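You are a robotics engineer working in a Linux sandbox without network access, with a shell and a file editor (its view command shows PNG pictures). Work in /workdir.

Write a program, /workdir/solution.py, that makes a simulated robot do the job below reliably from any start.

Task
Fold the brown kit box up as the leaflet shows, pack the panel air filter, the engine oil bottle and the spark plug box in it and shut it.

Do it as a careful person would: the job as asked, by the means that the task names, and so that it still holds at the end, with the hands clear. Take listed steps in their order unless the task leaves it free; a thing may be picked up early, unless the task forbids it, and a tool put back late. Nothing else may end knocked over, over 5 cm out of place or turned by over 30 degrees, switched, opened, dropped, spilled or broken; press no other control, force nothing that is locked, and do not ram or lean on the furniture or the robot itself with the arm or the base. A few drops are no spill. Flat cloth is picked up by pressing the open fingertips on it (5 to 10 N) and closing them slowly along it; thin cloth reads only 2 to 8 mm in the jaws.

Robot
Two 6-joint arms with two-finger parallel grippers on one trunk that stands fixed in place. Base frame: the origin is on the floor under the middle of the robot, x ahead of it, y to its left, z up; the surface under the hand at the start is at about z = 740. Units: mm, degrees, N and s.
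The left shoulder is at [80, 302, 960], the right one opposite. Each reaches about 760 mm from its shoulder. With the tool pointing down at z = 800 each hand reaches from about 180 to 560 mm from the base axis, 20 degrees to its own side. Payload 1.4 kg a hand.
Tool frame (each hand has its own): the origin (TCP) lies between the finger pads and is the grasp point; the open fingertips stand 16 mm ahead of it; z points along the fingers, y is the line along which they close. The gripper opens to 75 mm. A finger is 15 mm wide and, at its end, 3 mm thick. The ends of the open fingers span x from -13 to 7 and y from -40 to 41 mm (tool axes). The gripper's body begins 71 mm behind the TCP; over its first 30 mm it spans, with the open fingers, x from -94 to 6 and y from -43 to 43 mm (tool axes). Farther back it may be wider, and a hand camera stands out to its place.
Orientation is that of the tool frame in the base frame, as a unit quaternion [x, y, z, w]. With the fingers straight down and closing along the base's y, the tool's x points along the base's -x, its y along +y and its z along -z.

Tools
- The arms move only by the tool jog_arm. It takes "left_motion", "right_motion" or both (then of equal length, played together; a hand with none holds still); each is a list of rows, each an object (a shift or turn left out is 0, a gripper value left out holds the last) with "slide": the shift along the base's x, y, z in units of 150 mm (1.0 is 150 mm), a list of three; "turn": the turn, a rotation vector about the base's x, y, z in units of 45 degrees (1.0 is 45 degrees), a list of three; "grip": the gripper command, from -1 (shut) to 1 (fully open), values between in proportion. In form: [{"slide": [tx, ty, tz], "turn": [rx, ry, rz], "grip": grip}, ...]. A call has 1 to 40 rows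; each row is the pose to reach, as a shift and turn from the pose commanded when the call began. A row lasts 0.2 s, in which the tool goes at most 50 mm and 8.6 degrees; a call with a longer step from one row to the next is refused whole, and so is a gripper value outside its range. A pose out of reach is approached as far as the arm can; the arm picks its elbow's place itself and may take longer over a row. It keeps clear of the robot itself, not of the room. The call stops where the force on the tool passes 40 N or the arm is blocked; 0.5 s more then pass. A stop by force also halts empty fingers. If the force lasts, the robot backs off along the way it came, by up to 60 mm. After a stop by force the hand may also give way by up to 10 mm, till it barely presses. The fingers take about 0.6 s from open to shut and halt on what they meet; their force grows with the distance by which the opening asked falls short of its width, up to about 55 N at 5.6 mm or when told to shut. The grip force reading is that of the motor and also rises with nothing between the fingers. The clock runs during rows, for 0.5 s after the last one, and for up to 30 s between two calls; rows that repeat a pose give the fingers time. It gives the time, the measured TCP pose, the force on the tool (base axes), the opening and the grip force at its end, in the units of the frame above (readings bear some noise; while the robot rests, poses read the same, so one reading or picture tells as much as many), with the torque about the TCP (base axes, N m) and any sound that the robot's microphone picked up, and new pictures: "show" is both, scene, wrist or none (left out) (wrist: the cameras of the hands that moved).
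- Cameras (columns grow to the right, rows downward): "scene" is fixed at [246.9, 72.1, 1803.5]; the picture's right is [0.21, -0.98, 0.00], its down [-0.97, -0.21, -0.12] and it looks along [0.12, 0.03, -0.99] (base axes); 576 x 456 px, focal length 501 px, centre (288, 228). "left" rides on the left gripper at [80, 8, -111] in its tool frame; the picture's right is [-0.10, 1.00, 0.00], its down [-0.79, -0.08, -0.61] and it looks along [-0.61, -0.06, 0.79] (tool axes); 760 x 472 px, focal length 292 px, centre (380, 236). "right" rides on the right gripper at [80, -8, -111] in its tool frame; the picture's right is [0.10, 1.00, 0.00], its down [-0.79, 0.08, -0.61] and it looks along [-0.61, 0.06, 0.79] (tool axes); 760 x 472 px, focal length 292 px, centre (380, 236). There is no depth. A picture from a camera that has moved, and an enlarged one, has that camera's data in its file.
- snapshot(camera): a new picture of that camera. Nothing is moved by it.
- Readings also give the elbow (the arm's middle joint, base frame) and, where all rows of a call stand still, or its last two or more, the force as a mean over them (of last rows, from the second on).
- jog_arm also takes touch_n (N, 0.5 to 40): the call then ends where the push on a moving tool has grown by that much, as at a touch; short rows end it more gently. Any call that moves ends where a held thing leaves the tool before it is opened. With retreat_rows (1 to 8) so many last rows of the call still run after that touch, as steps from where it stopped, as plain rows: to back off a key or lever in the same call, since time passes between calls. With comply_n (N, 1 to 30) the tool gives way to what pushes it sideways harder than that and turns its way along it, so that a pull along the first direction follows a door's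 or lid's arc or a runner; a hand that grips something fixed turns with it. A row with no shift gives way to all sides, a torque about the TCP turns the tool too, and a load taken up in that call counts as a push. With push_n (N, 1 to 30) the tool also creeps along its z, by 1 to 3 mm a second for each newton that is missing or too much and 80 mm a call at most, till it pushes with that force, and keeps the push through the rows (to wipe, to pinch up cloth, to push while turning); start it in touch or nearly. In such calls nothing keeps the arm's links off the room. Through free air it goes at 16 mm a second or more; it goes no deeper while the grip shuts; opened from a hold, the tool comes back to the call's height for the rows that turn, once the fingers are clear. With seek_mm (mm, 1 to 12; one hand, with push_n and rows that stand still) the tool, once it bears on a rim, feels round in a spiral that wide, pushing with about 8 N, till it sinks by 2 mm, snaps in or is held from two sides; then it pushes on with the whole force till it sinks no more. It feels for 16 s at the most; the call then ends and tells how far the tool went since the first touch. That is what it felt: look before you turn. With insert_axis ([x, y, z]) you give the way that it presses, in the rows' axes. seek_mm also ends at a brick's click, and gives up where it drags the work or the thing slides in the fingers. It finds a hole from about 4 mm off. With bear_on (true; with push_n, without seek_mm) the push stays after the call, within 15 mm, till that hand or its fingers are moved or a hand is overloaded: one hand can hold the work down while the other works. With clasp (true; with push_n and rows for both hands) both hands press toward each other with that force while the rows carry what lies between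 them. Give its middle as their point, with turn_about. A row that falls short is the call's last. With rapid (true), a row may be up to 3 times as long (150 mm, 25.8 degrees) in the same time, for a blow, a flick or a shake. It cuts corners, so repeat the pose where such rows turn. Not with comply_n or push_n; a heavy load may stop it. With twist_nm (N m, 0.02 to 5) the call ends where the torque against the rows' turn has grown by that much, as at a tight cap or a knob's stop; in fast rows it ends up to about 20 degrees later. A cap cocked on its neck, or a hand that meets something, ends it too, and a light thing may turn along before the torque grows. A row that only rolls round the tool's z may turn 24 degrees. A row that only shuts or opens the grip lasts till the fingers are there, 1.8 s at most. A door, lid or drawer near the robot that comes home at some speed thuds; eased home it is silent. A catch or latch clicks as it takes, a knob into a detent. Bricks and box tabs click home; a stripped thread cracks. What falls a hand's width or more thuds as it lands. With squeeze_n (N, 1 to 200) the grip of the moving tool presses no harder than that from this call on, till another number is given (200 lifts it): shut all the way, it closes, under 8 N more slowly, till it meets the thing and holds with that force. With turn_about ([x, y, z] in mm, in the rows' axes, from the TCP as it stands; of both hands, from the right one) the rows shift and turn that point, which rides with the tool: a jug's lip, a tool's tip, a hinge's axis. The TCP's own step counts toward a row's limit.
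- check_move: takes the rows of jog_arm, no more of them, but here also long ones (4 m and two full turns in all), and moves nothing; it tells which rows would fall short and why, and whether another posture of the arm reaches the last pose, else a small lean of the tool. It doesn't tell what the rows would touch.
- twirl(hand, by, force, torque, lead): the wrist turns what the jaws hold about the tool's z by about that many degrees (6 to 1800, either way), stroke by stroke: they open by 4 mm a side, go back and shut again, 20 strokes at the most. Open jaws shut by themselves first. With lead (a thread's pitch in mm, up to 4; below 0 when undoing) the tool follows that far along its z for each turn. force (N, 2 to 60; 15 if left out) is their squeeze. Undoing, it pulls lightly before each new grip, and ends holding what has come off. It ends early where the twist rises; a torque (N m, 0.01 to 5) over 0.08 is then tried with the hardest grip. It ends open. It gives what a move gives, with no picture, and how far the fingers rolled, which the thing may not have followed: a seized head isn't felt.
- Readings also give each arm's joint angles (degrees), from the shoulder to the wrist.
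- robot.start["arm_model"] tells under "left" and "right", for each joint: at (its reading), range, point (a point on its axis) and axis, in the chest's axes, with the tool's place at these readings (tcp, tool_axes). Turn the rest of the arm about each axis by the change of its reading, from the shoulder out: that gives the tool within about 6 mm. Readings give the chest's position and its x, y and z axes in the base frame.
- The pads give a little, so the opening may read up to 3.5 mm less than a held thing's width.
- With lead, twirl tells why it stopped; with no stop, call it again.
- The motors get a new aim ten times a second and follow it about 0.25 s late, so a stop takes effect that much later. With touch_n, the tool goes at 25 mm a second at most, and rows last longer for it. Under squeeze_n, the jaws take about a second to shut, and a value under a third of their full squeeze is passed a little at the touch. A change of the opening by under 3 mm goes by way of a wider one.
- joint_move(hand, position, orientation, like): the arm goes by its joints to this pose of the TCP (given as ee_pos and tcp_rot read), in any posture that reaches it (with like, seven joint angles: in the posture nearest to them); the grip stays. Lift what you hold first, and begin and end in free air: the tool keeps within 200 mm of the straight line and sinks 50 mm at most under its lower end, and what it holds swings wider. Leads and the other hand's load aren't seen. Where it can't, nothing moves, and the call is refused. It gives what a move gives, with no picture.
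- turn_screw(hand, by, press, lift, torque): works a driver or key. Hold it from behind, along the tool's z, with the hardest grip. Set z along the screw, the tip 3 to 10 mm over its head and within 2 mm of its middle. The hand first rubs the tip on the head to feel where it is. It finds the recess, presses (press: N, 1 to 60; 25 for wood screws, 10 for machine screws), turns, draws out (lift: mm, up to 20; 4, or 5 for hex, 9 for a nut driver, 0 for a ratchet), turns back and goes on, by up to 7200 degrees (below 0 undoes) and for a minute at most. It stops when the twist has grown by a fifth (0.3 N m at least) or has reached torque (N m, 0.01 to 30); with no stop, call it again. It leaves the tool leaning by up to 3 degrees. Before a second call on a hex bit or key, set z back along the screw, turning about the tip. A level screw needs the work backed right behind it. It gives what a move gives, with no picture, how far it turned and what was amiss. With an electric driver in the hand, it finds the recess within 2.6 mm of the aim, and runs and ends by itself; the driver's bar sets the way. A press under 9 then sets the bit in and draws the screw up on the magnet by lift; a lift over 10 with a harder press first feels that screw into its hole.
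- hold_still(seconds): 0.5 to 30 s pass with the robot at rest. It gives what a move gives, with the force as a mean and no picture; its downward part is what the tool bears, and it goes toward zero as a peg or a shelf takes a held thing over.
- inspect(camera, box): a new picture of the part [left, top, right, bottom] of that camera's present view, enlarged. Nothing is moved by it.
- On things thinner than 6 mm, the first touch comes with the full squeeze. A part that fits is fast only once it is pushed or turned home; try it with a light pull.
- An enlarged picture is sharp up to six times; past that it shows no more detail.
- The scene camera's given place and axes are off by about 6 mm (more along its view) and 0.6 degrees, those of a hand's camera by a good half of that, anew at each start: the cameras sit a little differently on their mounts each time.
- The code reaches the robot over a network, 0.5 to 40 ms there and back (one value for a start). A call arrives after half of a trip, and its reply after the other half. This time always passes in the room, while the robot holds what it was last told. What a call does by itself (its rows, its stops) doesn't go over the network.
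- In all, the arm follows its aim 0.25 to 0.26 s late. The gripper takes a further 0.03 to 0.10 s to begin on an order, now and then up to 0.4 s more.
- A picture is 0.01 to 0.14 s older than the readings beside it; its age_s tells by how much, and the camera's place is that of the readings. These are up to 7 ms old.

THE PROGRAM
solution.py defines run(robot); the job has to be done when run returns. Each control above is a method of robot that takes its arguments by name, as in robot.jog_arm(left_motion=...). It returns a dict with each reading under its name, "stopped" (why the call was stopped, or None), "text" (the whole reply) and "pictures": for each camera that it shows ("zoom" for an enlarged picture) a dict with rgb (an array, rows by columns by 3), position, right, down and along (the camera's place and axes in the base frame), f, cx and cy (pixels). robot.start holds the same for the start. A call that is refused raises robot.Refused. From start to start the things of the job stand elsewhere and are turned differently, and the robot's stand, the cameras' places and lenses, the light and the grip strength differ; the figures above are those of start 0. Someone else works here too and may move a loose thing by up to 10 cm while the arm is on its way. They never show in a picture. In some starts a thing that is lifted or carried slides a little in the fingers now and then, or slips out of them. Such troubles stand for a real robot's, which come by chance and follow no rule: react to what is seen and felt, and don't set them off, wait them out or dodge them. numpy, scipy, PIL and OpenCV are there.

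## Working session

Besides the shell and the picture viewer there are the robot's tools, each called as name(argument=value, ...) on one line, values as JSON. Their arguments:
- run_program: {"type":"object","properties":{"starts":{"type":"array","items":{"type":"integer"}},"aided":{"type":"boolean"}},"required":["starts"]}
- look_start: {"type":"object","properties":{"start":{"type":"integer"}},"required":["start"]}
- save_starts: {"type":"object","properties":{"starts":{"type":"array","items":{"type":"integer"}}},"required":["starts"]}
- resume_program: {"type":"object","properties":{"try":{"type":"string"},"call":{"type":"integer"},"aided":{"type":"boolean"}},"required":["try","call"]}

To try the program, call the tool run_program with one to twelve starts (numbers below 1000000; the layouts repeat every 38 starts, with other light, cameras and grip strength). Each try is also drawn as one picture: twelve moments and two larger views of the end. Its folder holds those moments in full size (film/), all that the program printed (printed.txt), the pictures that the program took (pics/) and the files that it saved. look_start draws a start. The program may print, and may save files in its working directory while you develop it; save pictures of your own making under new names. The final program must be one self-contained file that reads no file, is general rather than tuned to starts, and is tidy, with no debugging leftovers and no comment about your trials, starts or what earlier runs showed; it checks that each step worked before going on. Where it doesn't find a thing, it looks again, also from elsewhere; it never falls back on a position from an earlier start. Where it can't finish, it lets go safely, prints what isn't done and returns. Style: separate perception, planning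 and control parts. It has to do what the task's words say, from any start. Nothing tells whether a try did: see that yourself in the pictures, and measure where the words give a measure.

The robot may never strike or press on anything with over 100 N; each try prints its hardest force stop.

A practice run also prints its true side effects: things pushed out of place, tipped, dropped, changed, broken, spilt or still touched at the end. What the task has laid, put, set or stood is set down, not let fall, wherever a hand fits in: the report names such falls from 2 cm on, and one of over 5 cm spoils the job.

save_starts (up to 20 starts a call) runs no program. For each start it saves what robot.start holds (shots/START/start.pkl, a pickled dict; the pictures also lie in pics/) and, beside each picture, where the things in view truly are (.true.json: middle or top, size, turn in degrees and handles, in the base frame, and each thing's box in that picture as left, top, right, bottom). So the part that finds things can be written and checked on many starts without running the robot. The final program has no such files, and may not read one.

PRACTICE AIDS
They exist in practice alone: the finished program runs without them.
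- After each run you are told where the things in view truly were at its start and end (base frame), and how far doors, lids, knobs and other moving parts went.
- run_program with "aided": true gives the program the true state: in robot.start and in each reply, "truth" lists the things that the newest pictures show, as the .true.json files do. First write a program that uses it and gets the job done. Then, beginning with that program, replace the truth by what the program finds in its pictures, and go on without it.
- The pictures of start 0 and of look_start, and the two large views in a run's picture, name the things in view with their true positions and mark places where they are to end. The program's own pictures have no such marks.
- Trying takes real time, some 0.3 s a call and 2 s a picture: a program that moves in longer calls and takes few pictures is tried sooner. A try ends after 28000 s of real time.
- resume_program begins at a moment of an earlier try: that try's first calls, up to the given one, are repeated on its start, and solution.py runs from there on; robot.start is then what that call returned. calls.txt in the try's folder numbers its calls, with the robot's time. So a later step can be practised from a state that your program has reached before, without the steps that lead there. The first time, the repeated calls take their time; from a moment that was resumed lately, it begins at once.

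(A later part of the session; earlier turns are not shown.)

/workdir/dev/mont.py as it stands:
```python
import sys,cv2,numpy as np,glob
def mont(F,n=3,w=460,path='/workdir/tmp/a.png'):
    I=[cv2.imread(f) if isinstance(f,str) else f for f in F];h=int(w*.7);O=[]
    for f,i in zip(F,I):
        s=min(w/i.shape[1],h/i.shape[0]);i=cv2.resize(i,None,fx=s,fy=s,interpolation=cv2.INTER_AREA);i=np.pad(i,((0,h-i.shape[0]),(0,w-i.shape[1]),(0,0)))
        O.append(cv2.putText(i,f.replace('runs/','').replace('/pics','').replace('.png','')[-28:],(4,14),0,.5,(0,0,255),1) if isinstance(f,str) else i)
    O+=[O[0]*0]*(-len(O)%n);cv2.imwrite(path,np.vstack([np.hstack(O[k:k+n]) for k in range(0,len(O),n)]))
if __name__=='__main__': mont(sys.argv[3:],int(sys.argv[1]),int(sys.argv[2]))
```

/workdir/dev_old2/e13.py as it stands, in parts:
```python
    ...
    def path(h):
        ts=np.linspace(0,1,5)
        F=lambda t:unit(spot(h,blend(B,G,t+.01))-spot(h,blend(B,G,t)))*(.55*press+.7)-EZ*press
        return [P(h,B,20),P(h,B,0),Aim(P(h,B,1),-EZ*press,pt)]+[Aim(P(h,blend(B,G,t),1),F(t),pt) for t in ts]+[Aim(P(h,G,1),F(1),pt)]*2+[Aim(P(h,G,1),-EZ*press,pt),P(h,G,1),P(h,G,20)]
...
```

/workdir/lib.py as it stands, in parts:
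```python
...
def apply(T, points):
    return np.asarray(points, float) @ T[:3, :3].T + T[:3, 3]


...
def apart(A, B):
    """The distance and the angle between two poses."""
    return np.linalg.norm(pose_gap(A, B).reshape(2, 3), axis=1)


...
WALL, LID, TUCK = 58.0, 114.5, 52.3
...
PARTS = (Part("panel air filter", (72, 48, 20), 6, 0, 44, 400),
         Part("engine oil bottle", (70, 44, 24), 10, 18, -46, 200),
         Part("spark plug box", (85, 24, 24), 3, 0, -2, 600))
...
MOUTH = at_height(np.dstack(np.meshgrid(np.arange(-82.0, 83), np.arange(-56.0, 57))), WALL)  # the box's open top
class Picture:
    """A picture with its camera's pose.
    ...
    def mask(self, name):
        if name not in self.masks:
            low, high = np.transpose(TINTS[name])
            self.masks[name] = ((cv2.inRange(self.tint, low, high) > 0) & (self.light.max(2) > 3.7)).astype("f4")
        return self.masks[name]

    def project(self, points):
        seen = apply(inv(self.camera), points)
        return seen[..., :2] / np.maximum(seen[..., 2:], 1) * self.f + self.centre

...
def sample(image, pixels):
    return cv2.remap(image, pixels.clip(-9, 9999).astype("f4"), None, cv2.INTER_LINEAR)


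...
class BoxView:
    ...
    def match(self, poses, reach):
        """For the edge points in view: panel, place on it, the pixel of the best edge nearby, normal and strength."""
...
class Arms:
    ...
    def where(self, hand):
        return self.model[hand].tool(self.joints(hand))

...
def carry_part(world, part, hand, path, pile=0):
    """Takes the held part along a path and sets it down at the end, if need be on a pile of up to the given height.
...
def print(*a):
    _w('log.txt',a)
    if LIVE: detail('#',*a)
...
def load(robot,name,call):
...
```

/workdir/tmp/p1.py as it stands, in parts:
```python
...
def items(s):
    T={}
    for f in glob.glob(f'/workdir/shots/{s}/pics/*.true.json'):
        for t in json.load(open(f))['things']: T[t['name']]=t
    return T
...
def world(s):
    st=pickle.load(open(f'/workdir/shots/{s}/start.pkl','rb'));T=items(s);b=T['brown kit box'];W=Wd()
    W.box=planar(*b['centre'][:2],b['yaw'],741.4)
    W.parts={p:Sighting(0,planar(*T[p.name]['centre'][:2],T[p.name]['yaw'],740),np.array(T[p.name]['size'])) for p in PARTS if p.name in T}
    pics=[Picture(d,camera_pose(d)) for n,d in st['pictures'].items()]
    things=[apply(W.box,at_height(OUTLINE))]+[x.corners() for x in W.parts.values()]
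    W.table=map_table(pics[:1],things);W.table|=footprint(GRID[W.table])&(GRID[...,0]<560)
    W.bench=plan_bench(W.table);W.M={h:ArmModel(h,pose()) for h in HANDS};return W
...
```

```bash
cd /workdir && sed -n 1,62p src/d_see.py; sed -n 168,179p src/d_see.py; ls runs/138_start51217/pics | grep -v json | tail -22; sed -n 441,462p runs/138_start51217/calls.txt | tr '\n' ';'; cat tmp/mont.py
```

```text
# ======================================================================================================
# Perception: pictures, the flat blank, the parts and the table
# ======================================================================================================

# Ranges of log(red / green), of log(blue / green) and of their sum, counted from the table's own colour.
TINTS = {"table": ((-0.25, 0.25), (-0.16, 0.2), (-9, 9)),
         "card": ((0.42, 0.95), (-0.7, -0.13), (0.08, 9)),
         "white": ((0.25, 0.65), (-0.12, 0.2), (-9, 9)),
         "panel air filter": ((1.0, 9), (-1.2, 0), (0.4, 9)),
         "engine oil bottle": ((-9, 0.05), (-1.2, -0.19), (-9, 9)),
         "spark plug box": ((0.3, 1.1), (-9, -0.4), (-9, 0))}
CELL = 4.0
GRID = np.dstack(np.meshgrid(np.arange(-150, 1100, CELL), np.arange(-800, 800, CELL)))
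MOUTH = at_height(np.dstack(np.meshgrid(np.arange(-82.0, 83), np.arange(-56.0, 57))), WALL)  # the box's open top


class Picture:
    """A picture with its camera's pose.

    Taking colours relative to the table removes the camera's colour cast. Where the picture is burnt out, what is
    left of a colour is deepened again.
    """

    def __init__(self, data, camera):
        self.camera, self.f, self.centre = camera, data["f"], np.array([data["cx"], data["cy"]]) - 0.5
        self.light = np.log(cv2.GaussianBlur(data["rgb"].astype("f4"), (0, 0), 0.7) + 4)
        chroma = self.light[..., ::2] - self.light[..., 1:2]
        burnt = self.light > np.log(252)
        teal = (chroma[..., 0] < -0.15) & (abs(chroma[..., 1]) < 0.3) & (self.light[..., 1] > 4.2) & ~burnt.any(2)
        burnt_warm = burnt[..., 0] & (chroma[..., 1] < -0.1)
        burnt_cool = burnt[..., 1] & (chroma[..., 0] < -0.1) & (chroma[..., 1] > -0.15)
        chroma -= np.median(chroma[teal], axis=0) if teal.mean() > 0.02 else np.float32([-0.42, -0.03])
        chroma[burnt_warm] = chroma[burnt_warm].clip((0.6, -9), (9, -0.25))
        chroma[burnt_cool] = 0
        self.tint = np.dstack([chroma, chroma.sum(2)])
        self.masks = {}

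    def mask(self, name):
        if name not in self.masks:
            low, high = np.transpose(TINTS[name])
            self.masks[name] = ((cv2.inRange(self.tint, low, high) > 0) & (self.light.max(2) > 3.7)).astype("f4")
        return self.masks[name]

    def project(self, points):
        seen = apply(inv(self.camera), points)
        return seen[..., :2] / np.maximum(seen[..., 2:], 1) * self.f + self.centre

    def on_plane(self, pixels, z):
        rays = at_height((pixels - self.centre) / self.f, 1) @ self.camera[:3, :3].T
        return self.camera[:3, 3] + rays * (z - self.camera[2, 3]) / np.minimum(rays[..., 2:], -1e-3)

    def scale(self, points):
        """Pixels per mm at these points."""
        return self.f / np.maximum(apply(inv(self.camera), points)[..., 2], 30)

    def from_above(self, name):
        return sample(self.mask(name), self.project(at_height(GRID, TABLE + CARD)))


def sample(image, pixels):
    return cv2.remap(image, pixels.clip(-9, 9999).astype("f4"), None, cv2.INTER_LINEAR)



def part_outlines(picture, part):
    """The hulls of the largest patches of a part's colour: as they are, and with the glare that adjoins them."""
    colour = cv2.morphologyEx(picture.mask(part.name), cv2.MORPH_OPEN, np.ones((2, 2), "u1")) * picture.mask(part.name)
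    glare = (picture.light.max(2) > 5.1) & (picture.mask("table") == 0)
    for mask, doubt in ((colour > 0, 0), ((colour > 0) | glare, 0.7)):
        _, labels = cv2.connectedComponents(cv2.dilate(mask.astype("u1"), np.ones((7, 7), "u1")))
        for label, _ in collections.Counter(labels[colour > 0].tolist()).most_common(4):
            yield cv2.convexHull(cv2.findNonZero(np.uint8(mask & (labels == label)))).reshape(-1, 2), doubt


470_right.png
484_zoom.png
485_zoom.png
486_zoom.png
487_zoom.png
489_zoom.png
490_zoom.png
494_left.png
505_zoom.png
506_zoom.png
507_zoom.png
508_zoom.png
509_zoom.png
510_zoom.png
511_zoom.png
540_zoom.png
541_zoom.png
542_zoom.png
566_zoom.png
567_zoom.png
568_zoom.png
569_zoom.png
441 600.8 s inspect;442 602.2 s joint_move;443 603.9 s jog_arm;444 604.7 s jog_arm;445 604.7 s snapshot;446 605.9 s jog_arm;447 608.9 s jog_arm;448 609.8 s jog_arm;449 612.0 s jog_arm;450 613.2 s jog_arm;451 614.5 s jog_arm;452 616.8 s jog_arm;453 618.7 s jog_arm;454 619.9 s joint_move;455 621.8 s jog_arm;456 621.8 s inspect;457 621.8 s inspect;458 621.9 s inspect;459 623.1 s inspect;460 623.2 s inspect;461 623.3 s inspect;462 623.4 s inspect;import sys
from PIL import Image, ImageDraw
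d=sys.argv[1]; names=sys.argv[2:]
W,H=420,280; cols=3
im=Image.new('RGB',(W*cols,H*((len(names)+cols-1)//cols)))
for k,n in enumerate(names):
    p=Image.open(f'runs/{d}/pics/{n}.png').convert('RGB'); p.thumbnail((W,H)); im.paste(p,(k%cols*W,k//cols*H)); ImageDraw.Draw(im).text((k%cols*W+3,k//cols*H+3),n,fill='red')
im.save('tmp/mont.png')
```

```bash
cd /workdir && python3 tmp/mont.py 138_start51217 505_zoom 506_zoom 507_zoom 508_zoom 510_zoom 511_zoom
```

```text
(no output)
```

View /workdir/tmp/mont.png

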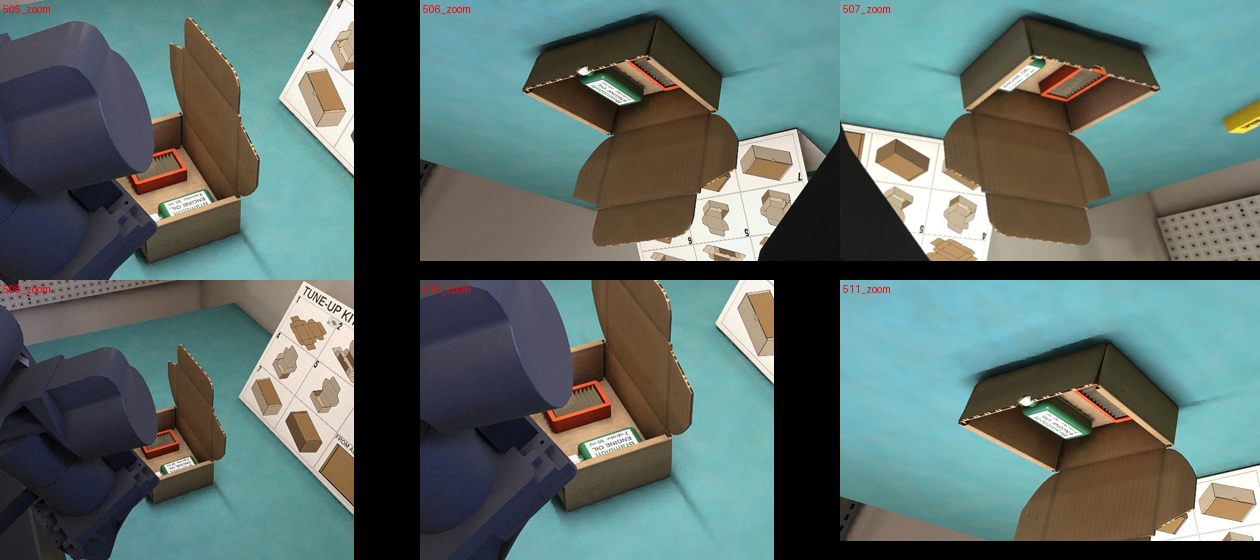

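```bash
cd /workdir && cat > tmp/inbox.py <<'E'
import sys,glob,re,pickle; sys.path.insert(0,'/workdir')
from lib import *
from builtins import print
rows=[]
for d in sorted(glob.glob('runs/1[0-9][0-9]_start*')):
    try: L=open(d+'/log.txt').read().split('\n')
    except: continue
    steps=[(int(l.split()[0]),l.split(None,2)[2]) for l in L if re.match(r'\d+ \d+s ',l)]
    if not any('fold the wings' in s for _,s in steps) or not any('pry' in s for _,s in steps): continue
    first=min(c for c,s in steps if s.startswith('pack')); end=min(c for c,s in steps if 'fold the wings' in s)
    last={p.name:max([c for c,s in steps if s=='pack the '+p.name]) for p in PARTS}
    if '138_start51217' in d: last['spark plug box']=9999
    for f in sorted(glob.glob(d+'/look_*.pkl')):
        n=int(f[-8:-4])
        if first-1<=n<=end:
            p=pickle.load(open(f,'rb'))
            for k,q in enumerate(p['pics']):
                pic=Picture(dict(rgb=cv2.imdecode(q['png'],1),f=q['f'],cx=q['cx'],cy=q['cy']),q['camera'])
                px=pic.project(apply(p['got'][0],MOUTH))
                tl=np.median(pic.light[...,1][pic.mask('table')>0])
                rows.append(dict(run=d[5:],n=n,cam=k,tint=sample(pic.tint,px).astype('f2'),light=sample(pic.light,px).astype('f2'),tl=tl,inside={a:n>b for a,b in last.items()}))
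pickle.dump(rows,open('tmp/inbox.pkl','wb')); print(len(rows),len({r['run'] for r in rows}))
E
python3 tmp/inbox.py; cat > tmp/inbox2.py <<'E'
import pickle,numpy as np,cv2,collections
rows=pickle.load(open('/workdir/tmp/inbox.pkl','rb'))
def rng(t,r): return np.all([(t[...,i]>a)&(t[...,i]<b) for i,(a,b) in enumerate(r)],0)
def test(name,label,fn):
    best=collections.defaultdict(float)
    for r in rows:
        k=(r['run'],r['n'],r['inside'][name]); best[k]=max(best[k],fn(r['tint'].astype('f4'),r['light'].astype('f4'),r['tl']).sum())
    pos=sorted((int(v),k[0][9:]) for k,v in best.items() if k[2]); neg=sorted(((int(v),k[0][9:]) for k,v in best.items() if not k[2]),reverse=True)
    print(name[:6],label,'pos',pos[:3],'neg',neg[:4])
op=lambda m,k: cv2.morphologyEx(m.astype('u1'),cv2.MORPH_OPEN,np.ones((k,k),'u1'))
if __name__=='__main__':
  test('panel air filter','now',lambda t,l,tl:rng(t,((1.0, 9), (-1.2, 0), (0.4, 9)))&(l.max(2)>3.7))
  test('engine oil bottle','now',lambda t,l,tl:rng(t,((-9, 0.05), (-1.2, -0.19), (-9, 9)))&(l.max(2)>3.7))
  for s in (0,-0.1,-0.2,-0.3):
    for b in (-9,-0.7,-0.5,-0.3):
        test('spark plug box',(s,b),lambda t,l,tl:rng(t,((0.3, 1.1), (-9, -0.4), (-9, s)))&(l.max(2)>3.7)&(l[...,0]>tl+b))
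E
python3 tmp/inbox2.py
```

```text
864 68
panel  now pos [(1369, '7007'), (1390, '51139'), (1393, '67')] neg [(26, '30130'), (26, '30077'), (20, '30035'), (8, '72')]
engine now pos [(510, '51139'), (526, '11985'), (534, '5264')] neg [(0, '72'), (0, '72'), (0, '71'), (0, '71')]
spark  (0, -9) pos [(1684, '30130'), (1843, '30035'), (1911, '11751')] neg [(541, '7019'), (353, '12102'), (342, '35'), (313, '6')]
spark  (0, -0.7) pos [(1519, '11751'), (1540, '30130'), (1562, '40794')] neg [(28, '7013'), (27, '12102'), (25, '30135'), (21, '11985')]
spark  (0, -0.5) pos [(1372, '7019'), (1380, '30082'), (1388, '71')] neg [(16, '50710'), (12, '11400'), (8, '7011'), (8, '7003')]
spark  (0, -0.3) pos [(1303, '7019'), (1309, '71'), (1310, '30082')] neg [(2, '30087'), (1, '5390'), (0, '72'), (0, '72')]
spark  (-0.1, -9) pos [(1657, '30130'), (1742, '30035'), (1851, '50515')] neg [(401, '7019'), (243, '30025'), (243, '12102'), (242, '6')]
spark  (-0.1, -0.7) pos [(1436, '7019'), (1486, '11751'), (1514, '30130')] neg [(10, '12219'), (8, '11868'), (7, '11400'), (5, '11985')]
spark  (-0.1, -0.5) pos [(1291, '7019'), (1337, '30082'), (1354, '71')] neg [(4, '11400'), (2, '7003'), (2, '50008'), (2, '12219')]
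spark  (-0.1, -0.3) pos [(1222, '7019'), (1234, '32'), (1251, '12687')] neg [(0, '72'), (0, '72'), (0, '72'), (0, '71')]
spark  (-0.2, -9) pos [(1621, '30130'), (1659, '7019'), (1668, '30035')] neg [(98, '7019'), (92, '50008'), (70, '12102'), (68, '6')]
spark  (-0.2, -0.7) pos [(1254, '7019'), (1457, '11751'), (1487, '30130')] neg [(1, '50008'), (0, '72'), (0, '72'), (0, '72')]
spark  (-0.2, -0.5) pos [(1160, '7019'), (1229, '12687'), (1297, '30082')] neg [(1, '50008'), (0, '72'), (0, '72'), (0, '72')]
spark  (-0.2, -0.3) pos [(1091, '7019'), (1092, '12687'), (1143, '32')] neg [(0, '72'), (0, '72'), (0, '72'), (0, '71')]
spark  (-0.3, -9) pos [(1321, '7019'), (1506, '12687'), (1528, '50710')] neg [(16, '6'), (15, '30087'), (10, '50008'), (6, '7019')]
spark  (-0.3, -0.7) pos [(1014, '7019'), (1391, '50866'), (1396, '12687')] neg [(0, '72'), (0, '72'), (0, '72'), (0, '71')]
spark  (-0.3, -0.5) pos [(928, '7019'), (1063, '12687'), (1245, '30082')] neg [(0, '72'), (0, '72'), (0, '72'), (0, '71')]
spark  (-0.3, -0.3) pos [(859, '7019'), (933, '12687'), (1067, '32')] neg [(0, '72'), (0, '72'), (0, '72'), (0, '71')]
```

```bash
cd /workdir && ./ed <<'E'
sub('''         "white": ((0.25''','''         "shaded card": ((0.3, 1.1), (-1.4, -0.4), (-0.3, 0.08)),
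         "white": ((0.25''')
sub('''    return sample(picture.mask(part.name), picture.project(apply(box, MOUTH))).sum() > part.patch''','''    colour = picture.mask(part.name) * (1 - picture.mask("shaded card"))
    return sample(colour, picture.project(apply(box, MOUTH))).sum() > part.patch''')
sub('''    world.brought.add(part)
    carry_part(world, part, hand, [T @ hold for T in way], pile=WALL - 10 - seen.size[2])
''','''    try:
        carry_part(world, part, hand, [T @ hold for T in way], pile=WALL - 10 - seen.size[2])
    finally:  # a part that slips out near the box may fall into it too
        if apart(world.arms.where(hand), world.box)[0] < 200:
            world.brought.add(part)
''')
E
python3 - <<'E'
import sys; sys.path.insert(0,'/workdir/tmp')
from inbox2 import *
test('spark plug box','new',lambda t,l,tl:rng(t,((0.3, 1.1), (-9, -0.4), (-9, 0)))&(l.max(2)>3.7)&~rng(t,((0.3, 1.1), (-1.4, -0.4), (-0.3, 0.08))))
E
./mk 'USE_TRUTH=False; RESUME=("138_start51217",441); STOP_AT="wings"'
cat > tmp/t511.py <<'E'
import sys,json,pickle; sys.path.insert(0,'/workdir')
from lib import *
from builtins import print
p=pickle.load(open('runs/138_start51217/look_0458.pkl','rb'))
j=json.load(open('runs/138_start51217/pics/511_zoom.json'))
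j=j.get('camera',j) if isinstance(j.get('camera'),dict) else j
pic=Picture(dict(rgb=cv2.imread('runs/138_start51217/pics/511_zoom.png')[...,::-1],f=j['f'],cx=j['cx'],cy=j['cy']),p['pics'][1]['camera'])
px=pic.project(apply(p['got'][0],MOUTH))
print(sample(pic.mask('spark plug box'),px).sum(), sample(pic.mask('spark plug box')*(1-pic.mask('shaded card')),px).sum())
E
python3 tmp/t511.py; sed -n '/^def beside_box/,/^def plan_parking/p' src/f_plan.py
```

```text
spark  new pos [(1321, '7019'), (1506, '12687'), (1528, '50710')] neg [(16, '6'), (15, '30087'), (10, '50008'), (6, '7019')]
690.8154 0.37890625
def beside_box(box, hand):
    """The pose of a part, above the walls and well clear of the lid's wing, from which it is taken over the box."""
    return box @ planar(-270 * SIDE[hand], -8, 90, 72)


def plan_packing(world, box, sighting):
    """The grasp, at best by the hand on the part's side, that stays clear of the open box, and the room it leaves."""
    edges = np.vstack([corners + t * (np.roll(corners, 1, 0) - corners)
                       for corners in panel_corners(box, world.folds) for t in (0, 0.25, 0.5, 0.75)])
    plans = []
    for hand, frame, hold in plan_grasps(world.arms.model, sighting.pose, (PACKING_PITCH, 35)):
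        way = [blend(raised(frame, 20), beside_box(box, hand), t) @ hold for t in np.linspace(0, 1, 9)]
        room = min(25, *(room_around(T, edges) for T in way))
        plans.append((room + 20 * (SIDE[hand] * frame[1, 3] > 0), (hand, frame, hold), room))
    return max(plans, key=lambda plan: plan[0], default=(0, None, np.inf))[1:]


def packing_place(world):
    """Where the folded box is to stand: at its bench, or aside if there it would be in the way to the next part."""
    place, seen = world.bench.facing, next(iter(world.parts.values()), None)
    if seen and plan_packing(world, place, seen)[1] < 6:
        return pose(place=-np.copysign(100, seen.pose[1, 3]) * EY) @ place
    return place


def busy_cells(blank, bench):
    """The part of the table that the blank and the hands sweep while the box is folded."""
    x = bench.crosswise[0, 3], bench.facing[0, 3]
    areas = [footprint([(u, v) for u in (x[0] - 140, max(x) + 70) for v in (-470, 400)]),
             footprint([(u, 0) for u in x], 240)]
    areas += [footprint(apply(station, at_height(OUTLINE)), 30) for station in slide_stations(blank, bench.crosswise)]
    return np.any(areas, axis=0)


def taken_cells(world, part):
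    others = [footprint(seen.corners(), 22) for known, seen in world.parts.items() if known != part]
    return np.any([~world.table, busy_cells(world.box, world.bench), *others], axis=0)


def plan_parking(models, sighting, taken):
```

resume_program(try="138_start51217", call=441, aided=true)

```text
start 51217: the program ran to its end; ended at 652 s after 48 calls; force stops 2, the hardest at 47 N; side effects: none; picture: runs/139_start51217/film.png
truly, at the start (base frame, mm): brown kit box middle [382.0, 48.0, 741.0], turned -114.0 degrees; panel air filter middle [502.0, 385.0, 750.0], turned -24.0 degrees; brown kit box inside top [386.0, 46.0, 743.0], turned -114.0 degrees; engine oil bottle middle [481.0, -242.0, 752.0], turned -108.0 degrees; spark plug box middle [293.0, 289.0, 752.0], turned 144.0 degrees; brown kit box right front ear middle [255.0, -23.0, 741.0], turned to -0.0 degrees (shut 90.0, open 0.0); brown kit box right outer wall middle [332.0, -64.0, 741.0], turned to -0.0 degrees (shut 90.0, open 0.0); brown kit box right wall top middle [318.0, -94.0, 741.0], turned to 0.0 degrees (shut 90.0, open 0.0); brown kit box right inner wall middle [305.0, -123.0, 741.0], turned to 0.0 degrees (shut 90.0, open 0.0); brown kit box front wall middle [302.0, 83.0, 741.0], turned to 0.0 degrees (shut 90.0, open 0.0); brown kit box right back ear middle [413.0, -94.0, 741.0], turned to 0.0 degrees (shut 90.0, open 0.0); brown kit box left front ear middle [350.0, 189.0, 741.0], turned to -0.0 degrees (shut 90.0, open 0.0); brown kit box back wall middle [462.0, 11.0, 741.0], turned to -0.0 degrees (shut 90.0, open 0.0); brown kit box left wall top middle [445.0, 189.0, 741.0], turned to 0.0 degrees (shut 90.0, open 0.0); brown kit box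 left inner wall middle [458.0, 218.0, 741.0], turned to 0.0 degrees (shut 90.0, open 0.0); brown kit box left outer wall middle [432.0, 159.0, 741.0], turned to -0.0 degrees (shut 90.0, open 0.0)
truly, at the end (base frame, mm): brown kit box middle [426.0, 0.0, 741.0], turned -90.0 degrees; panel air filter middle [429.0, 48.0, 753.0], turned -2.0 degrees; brown kit box inside top [430.0, 0.0, 743.0], turned -90.0 degrees; engine oil bottle middle [429.0, -49.0, 755.0], turned -179.0 degrees; spark plug box middle [431.0, 0.0, 755.0], turned -180.0 degrees; brown kit box left lid wing middle [489.0, 104.0, 858.0], turned to -0.1 degrees (shut 90.0, open 0.0); brown kit box left wall top middle [426.0, 90.0, 799.0], turned to 90.7 degrees (shut 90.0, open 0.0); brown kit box right lid wing middle [490.0, -103.0, 858.0], turned to 0.5 degrees (shut 90.0, open 0.0); brown kit box right wall top middle [427.0, -90.0, 799.0], turned to 93.2 degrees (shut 90.0, open 0.0); brown kit box right front ear middle [392.0, -90.0, 771.0], turned to 89.5 degrees (shut 90.0, open 0.0); brown kit box left outer wall middle [426.0, 94.0, 771.0], turned to 89.5 degrees (shut 90.0, open 0.0); brown kit box left inner wall middle [426.0, 86.0, 771.0], turned to 88.6 degrees (shut 90.0, open 0.0); brown kit box right outer wall middle [427.0, -94.0, 771.0], turned to 89.5 degrees (shut 90.0, open 0.0); brown kit box tuck flap middle [491.0, 0.0, 940.0], turned to 0.1 degrees (shut 90.0, open 0.0)
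truly, parts that move: brown kit box right front ear turns from 90 (shut) to 0 (open) degrees: -0 at the start, -17.1 to 172 on the way, 89.5 at the end; brown kit box right outer wall turns from 90 (shut) to 0 (open) degrees: -0 at the start, -0 to 90.7 on the way, 89.5 at the end; brown kit box right wall top turns from 90 (shut) to 0 (open) degrees: 0 at the start, -0.1 to 98 on the way, 93.2 at the end; brown kit box right inner wall turns from 90 (shut) to 0 (open) degrees: 0 at the start, 0 to 110.6 on the way, 86 at the end; brown kit box front wall turns from 90 (shut) to 0 (open) degrees: 0 at the start, 0 to 142.5 on the way, 86.2 at the end; brown kit box right back ear turns from 90 (shut) to 0 (open) degrees: 0 at the start, -14.1 to 171.4 on the way, 89.5 at the end; brown kit box left front ear turns from 90 (shut) to 0 (open) degrees: -0 at the start, -17.1 to 172 on the way, 89.5 at the end; brown kit box back wall turns from 90 (shut) to 0 (open) degrees: -0 at the start, -0 to 143.1 on the way, 87.5 at the end
```

```bash
cd /workdir && cut -c1-200 runs/139_start51217/log.txt; W=160 ./dt 139_start51217 441 500 | head -50
```

```text
441 599s pack the spark plug box
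Trying to pack the spark plug box: stopped in row 8 (left hand): the held thing left the tool; the commanded pose is now the measured one
 true (427.7,1.3,-89.5) F=86 B=88 LFe=90 LBe=90 Lo=90 Lt=91 Li=89 RFe=90 RBe=90 Ro=90 Rt=93 Ri=86 | err (0.0,-0.6,0.2) Rt=-3 Ri=4 q0.83
465 628s pack the spark plug box
 true (427.7,1.3,-89.5) F=86 B=88 LFe=90 LBe=90 Lo=90 Lt=91 Li=89 RFe=90 RBe=90 Ro=90 Rt=93 Ri=86 | err (0.0,-0.7,0.2) Rt=-3 Ri=4 q0.83
488 651s fold the wings in and lower the lid
end call 488 clock 651 real 50
442 take_part SW 
443 take_part l[-23 484 66]F[1 1 -1]o75.0 
444 sight_part l[-23 484 66]F[0 0 -1]o75.0 
 find 445 spark cam z 888 misfit 0.9 err (2.2,-3.4,-0.2) [85 24 24]
446 take_part l[-30 478 6]F[0 1 -1]o54.0 
447 take_part l[-30 477 5]F[0 0 0]o23.4 
448 carry_part l[-28 478 42]F[0 0 2]o23.4 plug[398 476 789]-166t0
 STOP 449 stopped in row 8 (left hand): the held thing left the tool
449 carry_part l[-10 293 76]F[-1 0 -1]o0.0 plug[386 358 752]-174t0
# Trying to pack the spark plug box: stopped in row 8 (left hand): the held thing left the tool
450 withdraw l[-9 294 76]F[2 1 0]o10.1 
451 withdraw l[-29 293 133]F[0 0 2]o19.6 
452 withdraw l[-31 294 224]F[-1 0 1]o29.3 
453 withdraw l[-30 295 323]F[3 1 3]o39.3 
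454 rest SW 
455 rest l[-182 362 260]F[-1 0 -1]o0.0 
461 seek l[-181 361 259]F[0 -1 -1]o75.0 
462 seek SW 
 find 463 spark cam z 1102 misfit 0.4 err (-0.3,-3.2,-0.5) [85 24 24]
464 rest SW 
465 rest l[-182 361 259]F[-1 0 -1]o0.0 
# 465 628s pack the spark plug box
466 take_part SW 
467 take_part l[-38 361 64]F[0 0 0]o74.9 
468 sight_part l[-38 361 64]F[-1 0 0]o74.9 
 find 469 spark cam z 886 misfit 0.9 err (1.5,-0.8,-0.7) [85 24 24]
470 take_part l[-40 359 5]F[2 0 -1]o53.8 
471 take_part l[-40 359 5]F[0 0 0]o23.6 
472 carry_part l[-40 360 42]F[-1 1 2]o23.6 plug[386 358 789]-174t0
473 carry_part l[-8 270 79]F[1 -1 1]o23.6 plug[418 269 826]-179t0
474 carry_part l[-5 -2 79]F[2 -2 0]o23.6 plug[424 -1 826]-180t0
475 carry_part l[3 1 51]F[3 -2 0]o23.6 plug[432 0 798]-179t0
476 carry_part l[2 -1 19]F[0 0 -1]o23.6 plug[432 0 767]-180t0
477 carry_part l[1 -1 8]F[3 -3 -2]o23.6 plug[431 0 755]-180t0
478 carry_part l[3 -2 8]F[2 -2 -1]o27.6 air[429 48 753]-2t0 oil[429 -49 755]-179t0
479 carry_part l[2 -1 89]F[-1 0 2]o27.6 
480 pack_part l[-38 171 117]F[-3 1 0]o27.6 
481 rest SW 
482 rest l[-183 361 260]F[0 1 1]o0.0 
 find 487 spark cam z 1416 misfit 1.5 err (-4.1,-5.6,-0.1) [85 24 24]
 find 487 spark cam z 1416 misfit 1.7 err (-4.2,-6.3,0.3) [85 24 24]
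# 488 651s fold the wings in and lower the lid
# end call 488 clock 651 real 50
```

```bash
cd /workdir && cp -r src src_139 && ./mk 'USE_TRUTH=False' && python3 -c "print([50008+39*k for k in (4,5,9,12,16,20,25,28,32,33,34,37)])"
```

```text
[50164, 50203, 50359, 50476, 50632, 50788, 50983, 51100, 51256, 51295, 51334, 51451]
```

run_program(starts=[50164,50203,50359,50476,50632,50788,50983,51100,51256,51295,51334,51451], aided=true)

```text
start 50164: the program ran to its end; ended at 699 s after 495 calls; force stops 0; side effects: none; picture: runs/140_start50164/film.png
truly, at the start (base frame, mm): brown kit box middle [531.0, -28.0, 741.0], turned 101.0 degrees; panel air filter middle [554.0, 335.0, 750.0], turned -80.0 degrees; brown kit box inside top [527.0, -29.0, 743.0], turned 101.0 degrees; engine oil bottle middle [545.0, -376.0, 752.0], turned -52.0 degrees; spark plug box middle [684.0, 139.0, 752.0], turned 87.0 degrees; brown kit box tuck flap middle [279.0, -77.0, 741.0], turned to -0.0 degrees (shut 90.0, open 0.0); brown kit box lid middle [360.0, -61.0, 741.0], turned to -0.0 degrees (shut 90.0, open 0.0); brown kit box left lid wing middle [378.0, -163.0, 741.0], turned to 0.0 degrees (shut 90.0, open 0.0); brown kit box right lid wing middle [339.0, 40.0, 741.0], turned to 0.0 degrees (shut 90.0, open 0.0); brown kit box back wall middle [445.0, -45.0, 741.0], turned to -0.0 degrees (shut 90.0, open 0.0); brown kit box left back ear middle [468.0, -158.0, 741.0], turned to 0.0 degrees (shut 90.0, open 0.0); brown kit box right back ear middle [424.0, 70.0, 741.0], turned to 0.0 degrees (shut 90.0, open 0.0); brown kit box left outer wall middle [554.0, -148.0, 741.0], turned to -0.0 degrees (shut 90.0, open 0.0); brown kit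 box right outer wall middle [508.0, 92.0, 741.0], turned to -0.0 degrees (shut 90.0, open 0.0); brown kit box left wall top middle [561.0, -180.0, 741.0], turned to 0.0 degrees (shut 90.0, open 0.0); brown kit box right wall top middle [502.0, 124.0, 741.0], turned to 0.0 degrees (shut 90.0, open 0.0)
truly, at the end (base frame, mm): brown kit box middle [426.0, -3.0, 741.0], turned -88.0 degrees; engine oil bottle middle [432.0, -52.0, 755.0], turned 7.0 degrees; spark plug box middle [426.0, -4.0, 755.0], turned -178.0 degrees; brown kit box left wall top middle [423.0, 87.0, 800.0], turned to 90.5 degrees (shut 90.0, open 0.0); brown kit box right wall top middle [429.0, -93.0, 799.0], turned to 92.8 degrees (shut 90.0, open 0.0); brown kit box right front ear middle [393.0, -94.0, 772.0], turned to 89.5 degrees (shut 90.0, open 0.0); brown kit box left outer wall middle [423.0, 90.0, 771.0], turned to 89.5 degrees (shut 90.0, open 0.0); brown kit box right outer wall middle [429.0, -97.0, 771.0], turned to 89.5 degrees (shut 90.0, open 0.0); brown kit box left inner wall middle [423.0, 83.0, 771.0], turned to 88.8 degrees (shut 90.0, open 0.0); brown kit box left lid wing middle [427.0, 79.0, 776.0], turned to 88.9 degrees (shut 90.0, open 0.0); brown kit box right inner wall middle [429.0, -90.0, 771.0], turned to 86.6 degrees (shut 90.0, open 0.0); brown kit box right lid wing middle [432.0, -85.0, 776.0], turned to 88.9 degrees (shut 90.0, open 0.0); brown kit box left back ear middle [457.0, 88.0, 770.0], turned to 89.5 degrees (shut 90.0, open 0.0)
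truly, parts that move: brown kit box tuck flap turns from 90 (shut) to 0 (open) degrees: -0 at the start, -1 to 106.4 on the way, 84.4 at the end; brown kit box lid turns from 90 (shut) to 0 (open) degrees: -0 at the start, -25.9 to 94.7 on the way, 94.6 at the end; brown kit box left lid wing turns from 90 (shut) to 0 (open) degrees: 0 at the start, -0.4 to 92.7 on the way, 88.9 at the end; brown kit box right lid wing turns from 90 (shut) to 0 (open) degrees: 0 at the start, -0.5 to 91.6 on the way, 88.9 at the end; brown kit box back wall turns from 90 (shut) to 0 (open) degrees: -0 at the start, -0 to 138.4 on the way, 87.7 at the end; brown kit box left back ear turns from 90 (shut) to 0 (open) degrees: 0 at the start, -3.1 to 171.7 on the way, 89.5 at the end; brown kit box right back ear turns from 90 (shut) to 0 (open) degrees: 0 at the start, -6.3 to 172 on the way, 89.5 at the end; brown kit box left outer wall turns from 90 (shut) to 0 (open) degrees: -0 at the start, -0 to 90.8 on the way, 89.5 at the end

start 50203: the program ran to its end; ended at 714 s after 521 calls; force stops 2, the hardest at 45 N; side effects: none; picture: runs/140_start50203/film.png
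truly, at the start (base frame, mm): brown kit box middle [447.0, 116.0, 741.0], turned -91.0 degrees; panel air filter middle [707.0, 382.0, 750.0], turned 102.0 degrees; engine oil bottle middle [606.0, -219.0, 752.0], turned -38.0 degrees; spark plug box middle [587.0, 332.0, 752.0], turned -159.0 degrees; brown kit box left front ear middle [363.0, 234.0, 741.0], turned to -0.0 degrees (shut 90.0, open 0.0); brown kit box right front ear middle [357.0, 2.0, 741.0], turned to -0.0 degrees (shut 90.0, open 0.0); brown kit box front wall middle [359.0, 118.0, 741.0], turned to -0.0 degrees (shut 90.0, open 0.0); brown kit box left outer wall middle [449.0, 239.0, 741.0], turned to -0.0 degrees (shut 90.0, open 0.0); brown kit box left wall top middle [450.0, 271.0, 741.0], turned to 0.0 degrees (shut 90.0, open 0.0); brown kit box left inner wall middle [451.0, 303.0, 741.0], turned to 0.0 degrees (shut 90.0, open 0.0); brown kit box right wall top middle [443.0, -38.0, 741.0], turned to 0.0 degrees (shut 90.0, open 0.0); brown kit box right outer wall middle [444.0, -6.0, 741.0], turned to -0.0 degrees (shut 90.0, open 0.0); brown kit box right inner wall middle [442.0, -70.0, 741.0], turned to 0.0 degrees (shut 90.0, open 0.0); brown kit box left back ear middle [536.0, 230.0, 741.0], turned to 0.0 degrees (shut 90.0, open 0.0); brown kit box right back ear middle [531.0, -2.0, 741.0], turned to 0.0 degrees (shut 90.0, open 0.0); brown kit box back wall middle [535.0, 114.0, 741.0], turned to -0.0 degrees (shut 90.0, open 0.0)
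truly, at the end (base frame, mm): spark plug box middle [434.0, -2.0, 755.0], turned -178.0 degrees; brown kit box left wall top middle [429.0, 89.0, 799.0], turned to 93.7 degrees (shut 90.0, open 0.0); brown kit box right front ear middle [399.0, -93.0, 771.0], turned to 89.5 degrees (shut 90.0, open 0.0); brown kit box right wall top middle [434.0, -92.0, 799.0], turned to 92.8 degrees (shut 90.0, open 0.0); brown kit box left outer wall middle [429.0, 92.0, 771.0], turned to 89.5 degrees (shut 90.0, open 0.0); brown kit box right outer wall middle [435.0, -95.0, 771.0], turned to 89.5 degrees (shut 90.0, open 0.0); brown kit box left inner wall middle [429.0, 85.0, 771.0], turned to 85.6 degrees (shut 90.0, open 0.0); brown kit box right inner wall middle [434.0, -88.0, 771.0], turned to 86.5 degrees (shut 90.0, open 0.0); brown kit box right lid wing middle [437.0, -84.0, 776.0], turned to 88.9 degrees (shut 90.0, open 0.0)
truly, parts that move: brown kit box left front ear turns from 90 (shut) to 0 (open) degrees: -0 at the start, -14.5 to 172 on the way, 89.5 at the end; brown kit box right front ear turns from 90 (shut) to 0 (open) degrees: -0 at the start, -14.5 to 172 on the way, 89.5 at the end; brown kit box front wall turns from 90 (shut) to 0 (open) degrees: -0 at the start, -0 to 141.7 on the way, 84.9 at the end; brown kit box left outer wall turns from 90 (shut) to 0 (open) degrees: -0 at the start, -0 to 90.8 on the way, 89.5 at the end; brown kit box left wall top turns from 90 (shut) to 0 (open) degrees: 0 at the start, 0 to 94.8 on the way, 93.7 at the end; brown kit box left inner wall turns from 90 (shut) to 0 (open) degrees: 0 at the start, -0.1 to 111.6 on the way, 85.6 at the end; brown kit box right wall top turns from 90 (shut) to 0 (open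) degrees: 0 at the start, 0 to 96.6 on the way, 92.8 at the end; brown kit box right outer wall turns from 90 (shut) to 0 (open) degrees: -0 at the start, -0 to 90.7 on the way, 89.5 at the end

start 50359: the program ran to its end; ended at 721 s after 525 calls; force stops 0; side effects: none; picture: runs/140_start50359/film.png
truly, at the start (base frame, mm): brown kit box middle [463.0, 31.0, 741.0], turned -121.0 degrees; panel air filter middle [358.0, 297.0, 750.0], turned 96.0 degrees; brown kit box inside top [467.0, 29.0, 743.0], turned -121.0 degrees; engine oil bottle middle [567.0, -331.0, 752.0], turned -145.0 degrees; spark plug box middle [698.0, 150.0, 752.0], turned -91.0 degrees; brown kit box right inner wall middle [368.0, -129.0, 741.0], turned to 0.0 degrees (shut 90.0, open 0.0); brown kit box right wall top middle [384.0, -102.0, 741.0], turned to 0.0 degrees (shut 90.0, open 0.0); brown kit box right front ear middle [330.0, -24.0, 741.0], turned to -0.0 degrees (shut 90.0, open 0.0); brown kit box right outer wall middle [401.0, -74.0, 741.0], turned to -0.0 degrees (shut 90.0, open 0.0); brown kit box right back ear middle [479.0, -113.0, 741.0], turned to 0.0 degrees (shut 90.0, open 0.0); brown kit box front wall middle [388.0, 76.0, 741.0], turned to 0.0 degrees (shut 90.0, open 0.0); brown kit box left front ear middle [448.0, 175.0, 741.0], turned to -0.0 degrees (shut 90.0, open 0.0); brown kit box back wall middle [539.0, -14.0, 741.0], turned to -0.0 degrees (shut 90.0, open 0.0); brown kit box right lid wing middle [562.0, -148.0, 741.0], turned to 0.0 degrees (shut 90.0, open 0.0); brown kit box left outer wall middle [526.0, 136.0, 741.0], turned to -0.0 degrees (shut 90.0, open 0.0); brown kit box left wall top middle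 [543.0, 164.0, 741.0], turned to 0.0 degrees (shut 90.0, open 0.0)
truly, at the end (base frame, mm): brown kit box middle [421.0, 3.0, 741.0], turned -89.0 degrees; spark plug box middle [421.0, 4.0, 755.0], turned -179.0 degrees; brown kit box left wall top middle [420.0, 93.0, 799.0], turned to 93.5 degrees (shut 90.0, open 0.0); brown kit box right front ear middle [387.0, -87.0, 771.0], turned to 89.5 degrees (shut 90.0, open 0.0); brown kit box right wall top middle [423.0, -87.0, 799.0], turned to 92.8 degrees (shut 90.0, open 0.0); brown kit box left outer wall middle [420.0, 97.0, 771.0], turned to 89.5 degrees (shut 90.0, open 0.0); brown kit box right outer wall middle [423.0, -90.0, 771.0], turned to 89.5 degrees (shut 90.0, open 0.0); brown kit box left inner wall middle [420.0, 90.0, 771.0], turned to 85.8 degrees (shut 90.0, open 0.0); brown kit box right lid wing middle [425.0, -79.0, 776.0], turned to 88.9 degrees (shut 90.0, open 0.0)
truly, parts that move: brown kit box right inner wall turns from 90 (shut) to 0 (open) degrees: 0 at the start, 0 to 111.3 on the way, 86.5 at the end; brown kit box right wall top turns from 90 (shut) to 0 (open) degrees: 0 at the start, 0 to 94.4 on the way, 92.8 at the end; brown kit box right front ear turns from 90 (shut) to 0 (open) degrees: -0 at the start, -12.6 to 172 on the way, 89.5 at the end; brown kit box right outer wall turns from 90 (shut) to 0 (open) degrees: -0 at the start, -0 to 90.7 on the way, 89.5 at the end; brown kit box right back ear turns from 90 (shut) to 0 (open) degrees: 0 at the start, -7.7 to 172 on the way, 89.5 at the end; brown kit box front wall turns from 90 (shut) to 0 (open) degrees: 0 at the start, 0 to 140.8 on the way, 84.9 at the end; brown kit box left front ear turns from 90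 (shut) to 0 (open) degrees: -0 at the start, -12.6 to 172 on the way, 89.5 at the end; brown kit box back wall turns from 90 (shut) to 0 (open) degrees: -0 at the start, -0 to 139.4 on the way, 88.8 at the end

start 50476: the program ran to its end; ended at 737 s after 535 calls; force stops 2, the hardest at 40 N; side effects: none; picture: runs/140_start50476/film.png
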